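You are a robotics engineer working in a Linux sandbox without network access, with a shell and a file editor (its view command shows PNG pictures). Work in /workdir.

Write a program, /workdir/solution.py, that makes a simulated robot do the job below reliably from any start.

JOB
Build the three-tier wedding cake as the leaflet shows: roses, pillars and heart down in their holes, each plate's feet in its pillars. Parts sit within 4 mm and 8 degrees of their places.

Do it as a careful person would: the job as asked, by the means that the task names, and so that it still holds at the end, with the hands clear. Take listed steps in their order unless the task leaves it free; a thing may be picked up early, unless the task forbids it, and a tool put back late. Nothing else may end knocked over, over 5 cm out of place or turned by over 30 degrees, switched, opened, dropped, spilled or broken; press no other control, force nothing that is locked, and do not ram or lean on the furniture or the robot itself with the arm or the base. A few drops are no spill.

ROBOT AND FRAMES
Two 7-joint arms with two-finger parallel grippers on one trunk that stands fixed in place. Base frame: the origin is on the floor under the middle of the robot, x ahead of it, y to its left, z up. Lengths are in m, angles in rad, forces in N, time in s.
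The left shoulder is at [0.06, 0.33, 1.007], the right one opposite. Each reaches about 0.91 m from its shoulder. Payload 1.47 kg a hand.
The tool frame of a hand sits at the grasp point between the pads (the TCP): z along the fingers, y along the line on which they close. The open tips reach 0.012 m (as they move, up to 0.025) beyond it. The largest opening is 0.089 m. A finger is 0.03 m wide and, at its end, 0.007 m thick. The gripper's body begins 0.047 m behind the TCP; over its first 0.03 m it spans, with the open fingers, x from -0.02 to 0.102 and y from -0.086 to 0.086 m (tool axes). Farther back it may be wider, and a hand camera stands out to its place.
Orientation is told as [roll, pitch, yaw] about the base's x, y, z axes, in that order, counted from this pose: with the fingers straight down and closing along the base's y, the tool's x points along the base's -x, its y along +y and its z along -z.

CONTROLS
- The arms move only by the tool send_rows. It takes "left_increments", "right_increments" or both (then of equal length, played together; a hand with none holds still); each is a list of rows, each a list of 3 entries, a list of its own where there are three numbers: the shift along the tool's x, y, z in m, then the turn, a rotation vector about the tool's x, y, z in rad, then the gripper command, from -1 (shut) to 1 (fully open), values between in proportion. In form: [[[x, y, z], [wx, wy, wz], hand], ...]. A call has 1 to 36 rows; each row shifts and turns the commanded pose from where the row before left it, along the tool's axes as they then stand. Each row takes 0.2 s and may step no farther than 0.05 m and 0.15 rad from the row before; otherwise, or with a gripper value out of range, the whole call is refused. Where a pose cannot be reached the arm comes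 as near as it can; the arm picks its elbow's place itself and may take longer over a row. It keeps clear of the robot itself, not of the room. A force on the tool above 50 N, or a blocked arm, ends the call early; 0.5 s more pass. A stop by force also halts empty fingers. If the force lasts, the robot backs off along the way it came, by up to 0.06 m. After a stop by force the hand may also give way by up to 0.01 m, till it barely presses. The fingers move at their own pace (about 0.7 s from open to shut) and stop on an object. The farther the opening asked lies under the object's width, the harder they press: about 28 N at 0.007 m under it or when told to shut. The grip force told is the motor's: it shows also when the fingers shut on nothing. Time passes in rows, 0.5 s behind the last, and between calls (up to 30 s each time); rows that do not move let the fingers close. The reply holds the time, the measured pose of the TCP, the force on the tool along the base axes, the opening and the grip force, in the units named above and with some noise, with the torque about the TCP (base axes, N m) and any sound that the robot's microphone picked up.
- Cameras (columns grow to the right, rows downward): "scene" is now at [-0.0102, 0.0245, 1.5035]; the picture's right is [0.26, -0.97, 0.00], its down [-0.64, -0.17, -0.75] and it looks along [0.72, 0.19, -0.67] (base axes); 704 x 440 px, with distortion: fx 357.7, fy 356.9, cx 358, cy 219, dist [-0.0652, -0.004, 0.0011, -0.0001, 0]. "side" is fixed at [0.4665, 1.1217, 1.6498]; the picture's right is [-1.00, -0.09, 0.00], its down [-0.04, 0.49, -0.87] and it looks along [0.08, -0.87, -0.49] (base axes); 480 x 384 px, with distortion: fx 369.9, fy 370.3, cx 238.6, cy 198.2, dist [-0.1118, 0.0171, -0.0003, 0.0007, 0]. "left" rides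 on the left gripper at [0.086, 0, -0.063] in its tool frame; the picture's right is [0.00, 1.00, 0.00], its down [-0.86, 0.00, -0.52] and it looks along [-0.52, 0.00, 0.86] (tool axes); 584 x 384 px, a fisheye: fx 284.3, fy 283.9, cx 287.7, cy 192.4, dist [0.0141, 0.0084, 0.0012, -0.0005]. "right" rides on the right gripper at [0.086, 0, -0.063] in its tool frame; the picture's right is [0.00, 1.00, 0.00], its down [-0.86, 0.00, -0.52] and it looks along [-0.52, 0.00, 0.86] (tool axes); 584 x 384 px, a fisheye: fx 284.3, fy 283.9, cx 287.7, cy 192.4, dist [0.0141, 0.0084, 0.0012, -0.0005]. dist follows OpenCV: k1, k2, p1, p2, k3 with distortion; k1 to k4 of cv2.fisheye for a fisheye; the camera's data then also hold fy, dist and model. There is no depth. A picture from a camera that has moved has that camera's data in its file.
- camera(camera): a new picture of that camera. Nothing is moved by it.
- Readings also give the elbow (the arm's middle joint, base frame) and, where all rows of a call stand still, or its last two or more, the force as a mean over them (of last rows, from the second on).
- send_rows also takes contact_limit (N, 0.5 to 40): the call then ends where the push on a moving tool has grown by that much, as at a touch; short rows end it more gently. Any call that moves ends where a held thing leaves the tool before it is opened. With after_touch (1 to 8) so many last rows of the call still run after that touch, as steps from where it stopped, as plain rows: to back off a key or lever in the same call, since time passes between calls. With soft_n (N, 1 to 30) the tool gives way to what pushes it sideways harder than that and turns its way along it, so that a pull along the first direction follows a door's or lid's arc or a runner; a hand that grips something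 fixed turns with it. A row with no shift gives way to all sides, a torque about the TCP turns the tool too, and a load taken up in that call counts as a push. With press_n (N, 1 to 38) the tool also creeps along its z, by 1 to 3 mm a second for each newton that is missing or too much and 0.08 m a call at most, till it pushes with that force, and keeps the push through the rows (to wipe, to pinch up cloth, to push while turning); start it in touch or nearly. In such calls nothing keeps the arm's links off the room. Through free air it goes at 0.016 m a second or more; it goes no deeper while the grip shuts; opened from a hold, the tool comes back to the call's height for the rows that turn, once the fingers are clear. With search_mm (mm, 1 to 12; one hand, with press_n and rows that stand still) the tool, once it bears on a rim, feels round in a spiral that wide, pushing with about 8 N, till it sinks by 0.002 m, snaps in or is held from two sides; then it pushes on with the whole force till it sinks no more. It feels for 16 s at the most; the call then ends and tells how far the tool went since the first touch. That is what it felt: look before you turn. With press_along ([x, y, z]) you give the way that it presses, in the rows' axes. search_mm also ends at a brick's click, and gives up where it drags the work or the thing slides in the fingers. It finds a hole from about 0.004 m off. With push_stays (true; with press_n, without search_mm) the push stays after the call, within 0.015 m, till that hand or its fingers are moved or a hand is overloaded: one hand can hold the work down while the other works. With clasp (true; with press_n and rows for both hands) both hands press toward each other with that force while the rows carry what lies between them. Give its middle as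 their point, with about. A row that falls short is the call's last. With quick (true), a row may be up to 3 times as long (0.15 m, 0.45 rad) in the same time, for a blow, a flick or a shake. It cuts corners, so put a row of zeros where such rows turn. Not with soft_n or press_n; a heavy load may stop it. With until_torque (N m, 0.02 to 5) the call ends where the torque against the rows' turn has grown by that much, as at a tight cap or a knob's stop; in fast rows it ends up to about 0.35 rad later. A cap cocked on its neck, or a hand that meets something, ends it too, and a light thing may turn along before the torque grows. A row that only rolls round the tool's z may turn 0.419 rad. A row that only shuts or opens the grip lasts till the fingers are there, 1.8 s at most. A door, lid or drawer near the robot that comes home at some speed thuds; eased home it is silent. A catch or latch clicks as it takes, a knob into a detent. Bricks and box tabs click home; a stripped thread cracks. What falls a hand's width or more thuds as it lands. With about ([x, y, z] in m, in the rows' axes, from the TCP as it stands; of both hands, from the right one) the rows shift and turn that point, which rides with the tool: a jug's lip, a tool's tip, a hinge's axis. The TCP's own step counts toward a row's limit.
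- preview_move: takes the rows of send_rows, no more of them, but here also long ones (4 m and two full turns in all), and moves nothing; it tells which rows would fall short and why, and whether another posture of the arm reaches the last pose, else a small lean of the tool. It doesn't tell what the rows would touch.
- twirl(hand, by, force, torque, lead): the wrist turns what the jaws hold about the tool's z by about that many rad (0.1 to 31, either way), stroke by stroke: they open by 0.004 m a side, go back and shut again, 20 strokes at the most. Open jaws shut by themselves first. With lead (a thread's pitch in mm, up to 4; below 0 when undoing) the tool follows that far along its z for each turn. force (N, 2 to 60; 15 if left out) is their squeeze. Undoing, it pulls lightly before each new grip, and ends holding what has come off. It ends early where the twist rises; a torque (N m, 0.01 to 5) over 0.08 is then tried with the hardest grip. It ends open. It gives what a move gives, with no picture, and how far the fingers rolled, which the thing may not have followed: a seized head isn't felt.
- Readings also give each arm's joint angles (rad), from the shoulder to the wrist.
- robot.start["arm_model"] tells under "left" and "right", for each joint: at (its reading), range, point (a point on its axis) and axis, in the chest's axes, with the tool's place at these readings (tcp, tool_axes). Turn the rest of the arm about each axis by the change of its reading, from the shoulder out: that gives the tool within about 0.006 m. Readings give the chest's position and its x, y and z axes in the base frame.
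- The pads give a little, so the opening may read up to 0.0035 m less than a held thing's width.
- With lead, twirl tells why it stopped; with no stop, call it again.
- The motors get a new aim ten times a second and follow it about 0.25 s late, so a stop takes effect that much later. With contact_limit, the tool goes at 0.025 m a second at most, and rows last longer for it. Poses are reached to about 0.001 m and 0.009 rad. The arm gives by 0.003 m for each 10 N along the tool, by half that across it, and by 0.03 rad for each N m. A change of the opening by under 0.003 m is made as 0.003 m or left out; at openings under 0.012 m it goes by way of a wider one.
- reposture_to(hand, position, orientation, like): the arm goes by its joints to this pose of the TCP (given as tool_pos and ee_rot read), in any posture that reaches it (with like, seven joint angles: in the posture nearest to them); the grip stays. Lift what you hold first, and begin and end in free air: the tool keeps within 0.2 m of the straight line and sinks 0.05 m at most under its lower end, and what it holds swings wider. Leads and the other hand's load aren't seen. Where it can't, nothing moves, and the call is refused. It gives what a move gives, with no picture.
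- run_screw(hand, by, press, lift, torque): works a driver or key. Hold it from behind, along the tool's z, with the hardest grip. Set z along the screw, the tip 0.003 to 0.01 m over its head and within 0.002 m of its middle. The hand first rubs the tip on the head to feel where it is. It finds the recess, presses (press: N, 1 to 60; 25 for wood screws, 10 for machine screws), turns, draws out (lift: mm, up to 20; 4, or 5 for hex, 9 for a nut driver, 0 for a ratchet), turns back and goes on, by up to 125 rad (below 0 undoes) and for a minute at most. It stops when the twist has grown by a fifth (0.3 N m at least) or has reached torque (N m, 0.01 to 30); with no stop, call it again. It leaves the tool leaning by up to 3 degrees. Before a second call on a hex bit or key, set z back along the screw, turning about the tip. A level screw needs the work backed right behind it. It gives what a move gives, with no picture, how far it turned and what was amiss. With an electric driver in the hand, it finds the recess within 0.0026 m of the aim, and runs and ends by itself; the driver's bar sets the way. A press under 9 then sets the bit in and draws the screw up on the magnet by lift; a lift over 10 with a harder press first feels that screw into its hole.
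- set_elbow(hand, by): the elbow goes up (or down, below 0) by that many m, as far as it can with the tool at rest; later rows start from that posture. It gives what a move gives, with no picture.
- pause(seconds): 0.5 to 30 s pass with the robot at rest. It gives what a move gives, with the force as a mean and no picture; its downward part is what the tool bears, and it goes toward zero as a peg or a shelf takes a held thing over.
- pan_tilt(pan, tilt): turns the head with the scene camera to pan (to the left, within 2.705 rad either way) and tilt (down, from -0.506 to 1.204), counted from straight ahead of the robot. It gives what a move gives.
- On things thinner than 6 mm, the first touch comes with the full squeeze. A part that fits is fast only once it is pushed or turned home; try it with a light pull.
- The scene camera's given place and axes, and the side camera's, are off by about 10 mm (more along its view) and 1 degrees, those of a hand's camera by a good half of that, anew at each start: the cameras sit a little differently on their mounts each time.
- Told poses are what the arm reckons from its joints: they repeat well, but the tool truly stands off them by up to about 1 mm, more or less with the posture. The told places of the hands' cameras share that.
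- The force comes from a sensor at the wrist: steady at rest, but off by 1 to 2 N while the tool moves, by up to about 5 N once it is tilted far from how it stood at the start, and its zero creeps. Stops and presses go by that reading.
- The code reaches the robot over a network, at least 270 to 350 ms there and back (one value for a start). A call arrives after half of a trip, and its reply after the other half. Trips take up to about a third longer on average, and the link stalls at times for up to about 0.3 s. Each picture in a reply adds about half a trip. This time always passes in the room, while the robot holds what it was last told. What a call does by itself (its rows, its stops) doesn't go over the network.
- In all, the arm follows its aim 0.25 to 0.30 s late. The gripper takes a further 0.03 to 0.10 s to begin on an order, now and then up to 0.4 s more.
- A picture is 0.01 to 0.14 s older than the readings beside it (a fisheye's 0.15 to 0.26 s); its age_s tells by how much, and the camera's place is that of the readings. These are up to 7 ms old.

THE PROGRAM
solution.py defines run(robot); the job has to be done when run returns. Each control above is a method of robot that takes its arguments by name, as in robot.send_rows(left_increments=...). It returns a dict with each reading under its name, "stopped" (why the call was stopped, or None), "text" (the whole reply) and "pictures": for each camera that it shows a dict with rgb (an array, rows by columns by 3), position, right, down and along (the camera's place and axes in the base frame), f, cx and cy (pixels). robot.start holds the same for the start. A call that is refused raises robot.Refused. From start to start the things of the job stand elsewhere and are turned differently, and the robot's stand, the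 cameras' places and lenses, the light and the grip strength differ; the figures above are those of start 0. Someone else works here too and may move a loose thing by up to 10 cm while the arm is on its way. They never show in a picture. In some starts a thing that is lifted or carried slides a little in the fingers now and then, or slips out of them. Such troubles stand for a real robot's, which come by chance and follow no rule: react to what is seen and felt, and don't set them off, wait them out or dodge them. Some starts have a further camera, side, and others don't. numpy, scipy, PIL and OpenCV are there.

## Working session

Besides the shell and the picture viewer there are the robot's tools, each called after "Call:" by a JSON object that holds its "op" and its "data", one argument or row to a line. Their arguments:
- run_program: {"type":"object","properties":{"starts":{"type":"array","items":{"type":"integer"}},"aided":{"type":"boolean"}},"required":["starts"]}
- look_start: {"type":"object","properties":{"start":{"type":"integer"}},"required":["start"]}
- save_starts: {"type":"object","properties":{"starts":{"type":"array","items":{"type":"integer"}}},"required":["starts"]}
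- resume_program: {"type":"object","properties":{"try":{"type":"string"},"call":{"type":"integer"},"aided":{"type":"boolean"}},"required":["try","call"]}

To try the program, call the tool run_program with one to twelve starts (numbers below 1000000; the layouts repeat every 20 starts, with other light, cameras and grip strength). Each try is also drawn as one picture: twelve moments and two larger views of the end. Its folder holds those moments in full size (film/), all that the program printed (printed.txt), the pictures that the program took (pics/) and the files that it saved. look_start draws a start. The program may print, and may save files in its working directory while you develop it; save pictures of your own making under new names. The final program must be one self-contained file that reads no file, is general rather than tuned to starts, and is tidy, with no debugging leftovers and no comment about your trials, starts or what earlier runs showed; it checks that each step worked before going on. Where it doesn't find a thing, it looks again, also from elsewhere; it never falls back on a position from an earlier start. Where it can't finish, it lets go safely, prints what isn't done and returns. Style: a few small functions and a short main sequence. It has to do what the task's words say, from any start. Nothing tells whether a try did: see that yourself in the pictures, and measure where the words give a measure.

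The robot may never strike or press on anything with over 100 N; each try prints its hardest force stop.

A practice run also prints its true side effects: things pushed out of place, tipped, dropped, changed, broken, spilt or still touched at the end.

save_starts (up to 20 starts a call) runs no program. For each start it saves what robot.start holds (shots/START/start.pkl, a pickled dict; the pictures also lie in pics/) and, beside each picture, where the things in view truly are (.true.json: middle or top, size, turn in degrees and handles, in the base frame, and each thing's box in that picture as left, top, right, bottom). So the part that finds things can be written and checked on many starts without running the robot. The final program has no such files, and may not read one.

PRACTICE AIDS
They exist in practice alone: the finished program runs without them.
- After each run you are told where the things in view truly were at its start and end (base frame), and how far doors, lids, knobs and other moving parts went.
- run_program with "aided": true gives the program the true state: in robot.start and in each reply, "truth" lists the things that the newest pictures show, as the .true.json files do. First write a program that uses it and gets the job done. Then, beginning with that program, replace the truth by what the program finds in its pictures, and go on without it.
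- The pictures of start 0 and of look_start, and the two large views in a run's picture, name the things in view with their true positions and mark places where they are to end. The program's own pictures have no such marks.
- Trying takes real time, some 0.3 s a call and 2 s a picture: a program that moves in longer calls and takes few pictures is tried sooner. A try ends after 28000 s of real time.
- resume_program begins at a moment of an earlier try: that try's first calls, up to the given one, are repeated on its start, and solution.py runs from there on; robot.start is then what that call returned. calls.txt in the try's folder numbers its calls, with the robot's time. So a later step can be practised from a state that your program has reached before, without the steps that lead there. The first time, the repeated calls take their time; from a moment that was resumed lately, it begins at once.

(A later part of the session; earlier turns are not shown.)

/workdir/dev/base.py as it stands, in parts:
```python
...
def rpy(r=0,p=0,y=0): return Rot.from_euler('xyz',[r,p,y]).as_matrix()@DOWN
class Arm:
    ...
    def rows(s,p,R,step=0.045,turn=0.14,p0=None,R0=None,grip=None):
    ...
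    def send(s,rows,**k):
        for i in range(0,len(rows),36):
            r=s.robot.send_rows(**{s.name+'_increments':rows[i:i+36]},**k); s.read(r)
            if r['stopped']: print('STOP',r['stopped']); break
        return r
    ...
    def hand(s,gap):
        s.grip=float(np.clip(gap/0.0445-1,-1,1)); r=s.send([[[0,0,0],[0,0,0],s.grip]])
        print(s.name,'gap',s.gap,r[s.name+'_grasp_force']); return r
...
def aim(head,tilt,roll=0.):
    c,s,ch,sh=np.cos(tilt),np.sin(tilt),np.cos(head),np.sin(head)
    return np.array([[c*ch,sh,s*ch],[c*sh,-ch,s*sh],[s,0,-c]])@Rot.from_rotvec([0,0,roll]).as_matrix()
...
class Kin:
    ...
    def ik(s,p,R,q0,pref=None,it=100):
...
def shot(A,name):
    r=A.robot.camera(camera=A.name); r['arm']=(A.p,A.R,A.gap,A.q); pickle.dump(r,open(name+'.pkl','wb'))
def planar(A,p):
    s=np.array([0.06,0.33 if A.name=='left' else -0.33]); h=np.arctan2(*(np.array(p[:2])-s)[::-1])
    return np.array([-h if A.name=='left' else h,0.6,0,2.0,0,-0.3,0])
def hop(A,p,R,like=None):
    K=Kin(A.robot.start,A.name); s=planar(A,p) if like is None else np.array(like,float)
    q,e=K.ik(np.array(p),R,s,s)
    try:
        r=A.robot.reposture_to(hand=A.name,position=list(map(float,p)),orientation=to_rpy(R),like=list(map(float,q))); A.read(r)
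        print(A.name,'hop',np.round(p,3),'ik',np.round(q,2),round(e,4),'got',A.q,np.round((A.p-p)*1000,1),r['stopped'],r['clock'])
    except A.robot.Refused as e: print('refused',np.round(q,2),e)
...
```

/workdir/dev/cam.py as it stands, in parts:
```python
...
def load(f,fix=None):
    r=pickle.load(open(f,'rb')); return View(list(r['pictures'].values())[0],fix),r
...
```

View /workdir/dev/m.png

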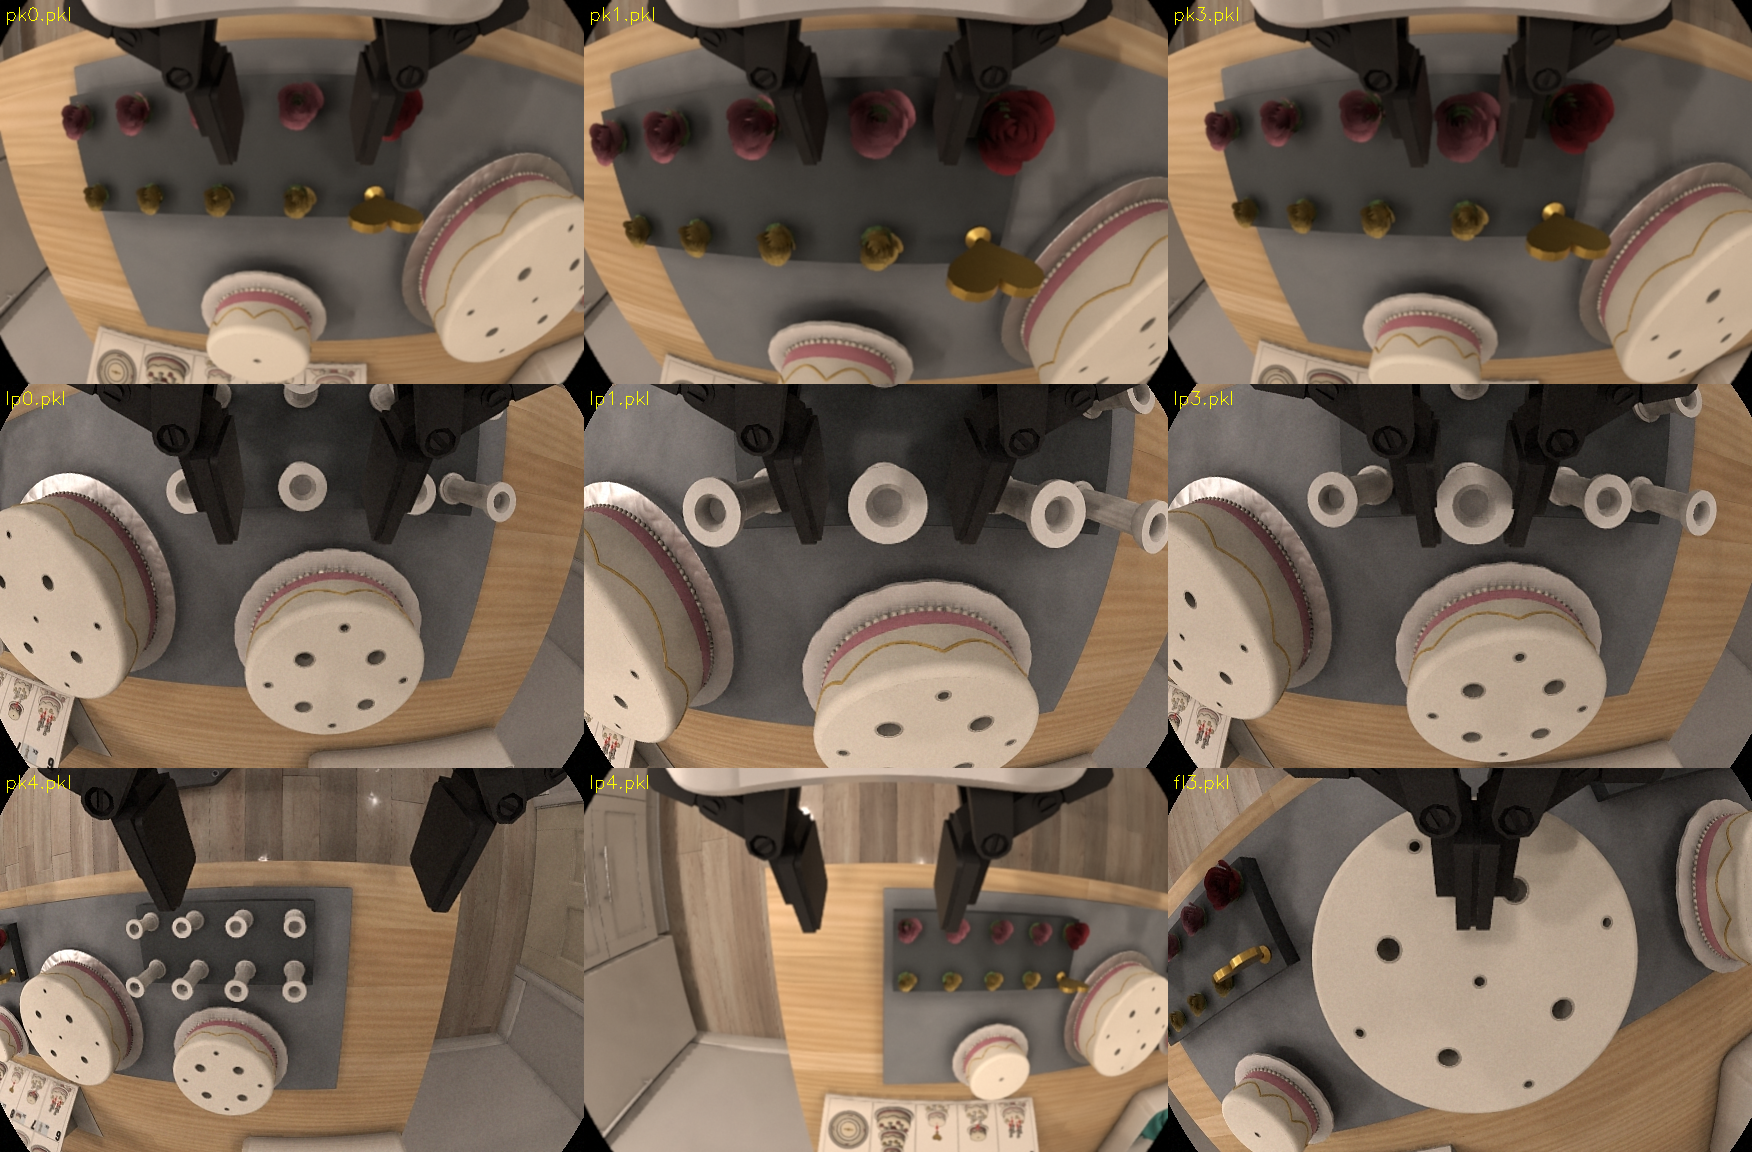

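```bash
cd /workdir; cat > dev/t7.py <<'EOF'
import sys; sys.path.insert(0,'dev')
from base import *
np.set_printoptions(precision=3,suppress=True,linewidth=200)
st=pickle.load(open('shots/18/start.pkl','rb'))
print(st['arm_model']['left']); print(st.keys())
CAM_P=np.array([0.086,0,-0.063]); a=np.arctan2(.52,.86)
CAM_R=np.array([[0,1,0],[-np.cos(a),0,-np.sin(a)],[-np.sin(a),0,np.cos(a)]]).T
def look(t,h,ti,ro,dist,u=0,v=-10):
    R=aim(*np.radians([h,ti,ro])); d=R@CAM_R@np.r_[np.tan(np.radians([u,v])),1]; d/=np.linalg.norm(d)
    return np.array(t)-dist*d-R@CAM_P,R
class A: pass
for name,s in(('left',1),('right',-1)):
    K=Kin(st,name); A.name=name
    for h,ti,ro,dist,u,v in ((-25,55,0,.2,0,-10),(-60,65,0,.22,0,-10),(5,65,0,.23,0,-10),(-25,40,0,.23,0,-15),(-25,75,0,.25,0,0),(-25,60,40,.22,0,-8),(-25,60,-40,.22,0,-8),(-25,55,0,.26,30,-8),(-25,55,0,.26,-30,-8)):
        p,R=look([.777,.035,.821],h*s,ti,ro*s,dist,u*s,v); sd=planar(A,p); q,e=K.ik(p,R,sd,sd)
        print(name,h,ti,ro,p,q,round(e,4))
p=st['pictures']['left']; R=rpy(*st['left_ee_rot']); print(R.T@np.c_[p['right'],p['down'],p['along']], R.T@(np.array(p['position'])-st['left_tool_pos']))
EOF
python dev/t7.py
```

```text
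{'at': [1.29922, -0.3913, -0.90862, 2.08549, -0.31608, 1.31755, -2.63108], 'range': [[-3.05433, 3.05433], [-2.02458, 2.05949], [-3.05433, 3.05433], [-0.05236, 3.15905], [-3.05433, 3.05433], [-1.65806, 3.10669], [-3.05433, 3.05433]], 'point': [[0.06, 0.33, 0.0], [0.06, 0.33, 0.0], [0.03, 0.4377, 0.2708], [0.0779, 0.42, 0.2832], [0.395, 0.2699, 0.2686], [0.395, 0.2699, 0.2686], [0.4613, 0.2327, 0.1715]], 'axis': [[0.0, 0.0, -1.0], [0.9633, 0.2683, 0.0], [0.1023, -0.3675, -0.9244], [0.3967, 0.8672, -0.3008], [-0.8444, 0.4733, 0.2509], [0.489, 0.8723, 0.0], [0.0003, -0.0002, 1.0]], 'slides': [False, False, False, False, False, False, False], 'tcp': [0.4613, 0.2328, 0.0217], 'tool_axes': [[-1.0, 0.0003, 0.0003], [0.0003, 1.0, 0.0002], [-0.0003, 0.0002, -1.0]]}
dict_keys(['stopped', 'text', 'clock', 'left_tool_pos', 'left_ee_rot', 'left_force', 'left_moment', 'left_finger_gap', 'left_grasp_force', 'left_joint angles', 'left_elbow', 'right_tool_pos', 'right_ee_rot', 'right_force', 'right_moment', 'right_finger_gap', 'right_grasp_force', 'right_joint angles', 'right_elbow', 'chest position', 'chest axes', 'head pan, tilt', 'pictures', 'arm_model'])
left -25 55 0 [0.678 0.081 0.881] [ 0.285  0.547  0.067  2.126 -0.12  -0.489  0.024] 0.0
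left -60 65 0 [0.711 0.149 0.875] [-0.923  1.331  1.258  1.896 -0.388  0.144 -1.098] 0.0
left 5 65 0 [0.639 0.023 0.882] [ 0.779  0.803  0.077  1.751  1.254 -0.899 -0.645] 0.0
left -25 40 0 [0.67  0.085 0.928] [ 0.259  0.35   0.129  2.039  0.039  0.058 -0.11 ] 0.0
left -25 75 0 [0.655 0.092 0.902] [ 0.326  0.668  0.013  2.221 -0.108 -1.056  0.019] 0.0
left -25 60 40 [0.668 0.086 0.891] [ 0.477  0.549 -0.183  2.18  -0.245 -0.649 -0.476] 0.0
left -25 60 -40 [0.668 0.086 0.891] [ 0.121  0.555  0.277  2.192  0.008 -0.63   0.527] 0.0
left -25 55 0 [0.726 0.201 0.906] [-0.372  0.591  0.484  2.04  -0.485 -0.342  0.014] 0.0
left -25 55 0 [ 0.617 -0.033  0.906] [ 0.88   0.497 -0.229  2.125  0.33  -0.421 -0.074] 0.0
right -25 55 0 [ 0.678 -0.011  0.881] [ 0.553  0.611 -0.06   2.004  0.084 -0.432 -0.009] 0.0
right -60 65 0 [ 0.711 -0.079  0.875] [-0.746  1.305  1.204  1.851 -0.467  0.033 -0.944] 0.0
right 5 65 0 [0.639 0.047 0.882] [ 1.711  1.276 -1.201  1.89   0.497  0.005  0.89 ] 0.0
right -25 40 0 [ 0.67  -0.015  0.928] [ 0.552  0.432 -0.08   1.911 -0.02   0.102  0.074] 0.0
right -25 75 0 [ 0.655 -0.022  0.902] [ 0.52   0.716 -0.014  2.108  0.082 -0.992 -0.017] 0.0
right -25 60 40 [ 0.668 -0.016  0.891] [ 0.713  0.617 -0.278  2.072 -0.071 -0.577 -0.477] 0.0
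right -25 60 -40 [ 0.668 -0.016  0.891] [ 0.372  0.61   0.191  2.061  0.243 -0.591  0.447] 0.0
right -25 55 0 [ 0.726 -0.131  0.906] [-0.037  0.575  0.282  1.999 -0.296 -0.357  0.018] 0.0
right -25 55 0 [0.617 0.103 0.906] [ 1.169  0.647 -0.472  1.938  0.385 -0.297  0.057] 0.0
[[-0.    -0.856 -0.518]
 [ 1.    -0.     0.   ]
 [-0.    -0.518  0.856]] [ 0.086  0.001 -0.064]
```

```bash
cd /workdir; cat dev/base.py > solution.py; cat >> solution.py <<'EOF'
CAM_P=np.array([0.086,0,-0.063]); _a=np.arctan2(.52,.86)
CAM_R=np.array([[0,1,0],[-np.cos(_a),0,-np.sin(_a)],[-np.sin(_a),0,np.cos(_a)]]).T
def look(t,h,ti,ro,dist,u=0,v=-10):
    R=aim(*np.radians([h,ti,ro])); d=R@CAM_R@np.r_[np.tan(np.radians([u,v])),1]; d/=np.linalg.norm(d)
    return np.array(t)-dist*d-R@CAM_P,R
def run(robot):
    d=np.radians; L=Arm(robot,'left'); R=Arm(robot,'right')
    T=robot.start['truth']; c=[t for t in T if t['name']=='bottom cake tier'][0]['centre']; c=np.r_[c[:2],0.821]; off=c-[.777,.035,.821]
    pickle.dump(T,open('truth.pkl','wb'))
    for A,s in ((L,1),(R,-1)):
        hop(A,[0.6,0.4*s,0.96],aim(0,d(55))); shot(A,A.name[0]+'o0')
    for A,s in ((L,1),(R,-1)):
        n=A.name[0]
        hop(A,[0.57,0.15*s,0.94],aim(d(-10*s),d(60))); shot(A,n+'o1')
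        for i,(h,ti,ro,dist,u,v) in enumerate(((-25,55,0,.26,-30,-8),(0,65,0,.23,0,-10),(-25,60,40,.22,0,-8),(-25,55,0,.2,0,-10),(-25,60,-40,.22,0,-8),(-25,78,0,.25,0,0),(-55,65,0,.22,0,-10),(-25,55,0,.26,30,-8))):
            hop(A,*look(c,h*s,ti,ro*s,dist,u*s,v)); shot(A,n+'c%d'%i)
        A.hand(0.045)
        for i,p in enumerate(([.682,.272,.867],[.617,.334,.86]) if s>0 else ([.627,-.13,.84],[.627,-.25,.83],[.697,-.31,.83],[.697,-.13,.87])):
            hop(A,np.array(p)+off-[.011,0,0],aim(0,d(55))); shot(A,n+'h%d'%i)
        if s<0:
            cp,cR=np.array([.66,-.1,.95]),aim(d(20),d(55)); hop(A,cp,cR); print(A.r['pictures'].keys())
            for tp,tR,st in (([.70,0,.92],aim(d(25),d(55)),.04),([.70,0,.89],None,.01),([.70,0,.87],None,.002),([.7005,0,.87],None,.002),([.701,0,.87],None,.002),([.701,.001,.89],None,.01),([.701,.001,.87],None,.002)):
                tR=cR if tR is None else tR
                A.send(A.rows(tp,tR,st,p0=cp,R0=cR)); cp,cR=np.array(tp),tR
                print('track',cp,np.round((A.p-cp)*1000,1),np.round(Rot.from_matrix(A.R@cR.T).as_rotvec(),4),A.r['pictures'].keys())
        hop(A,[0.6,0.4*s,0.96],aim(0,d(55)))
EOF
```

```text
(no output)
```

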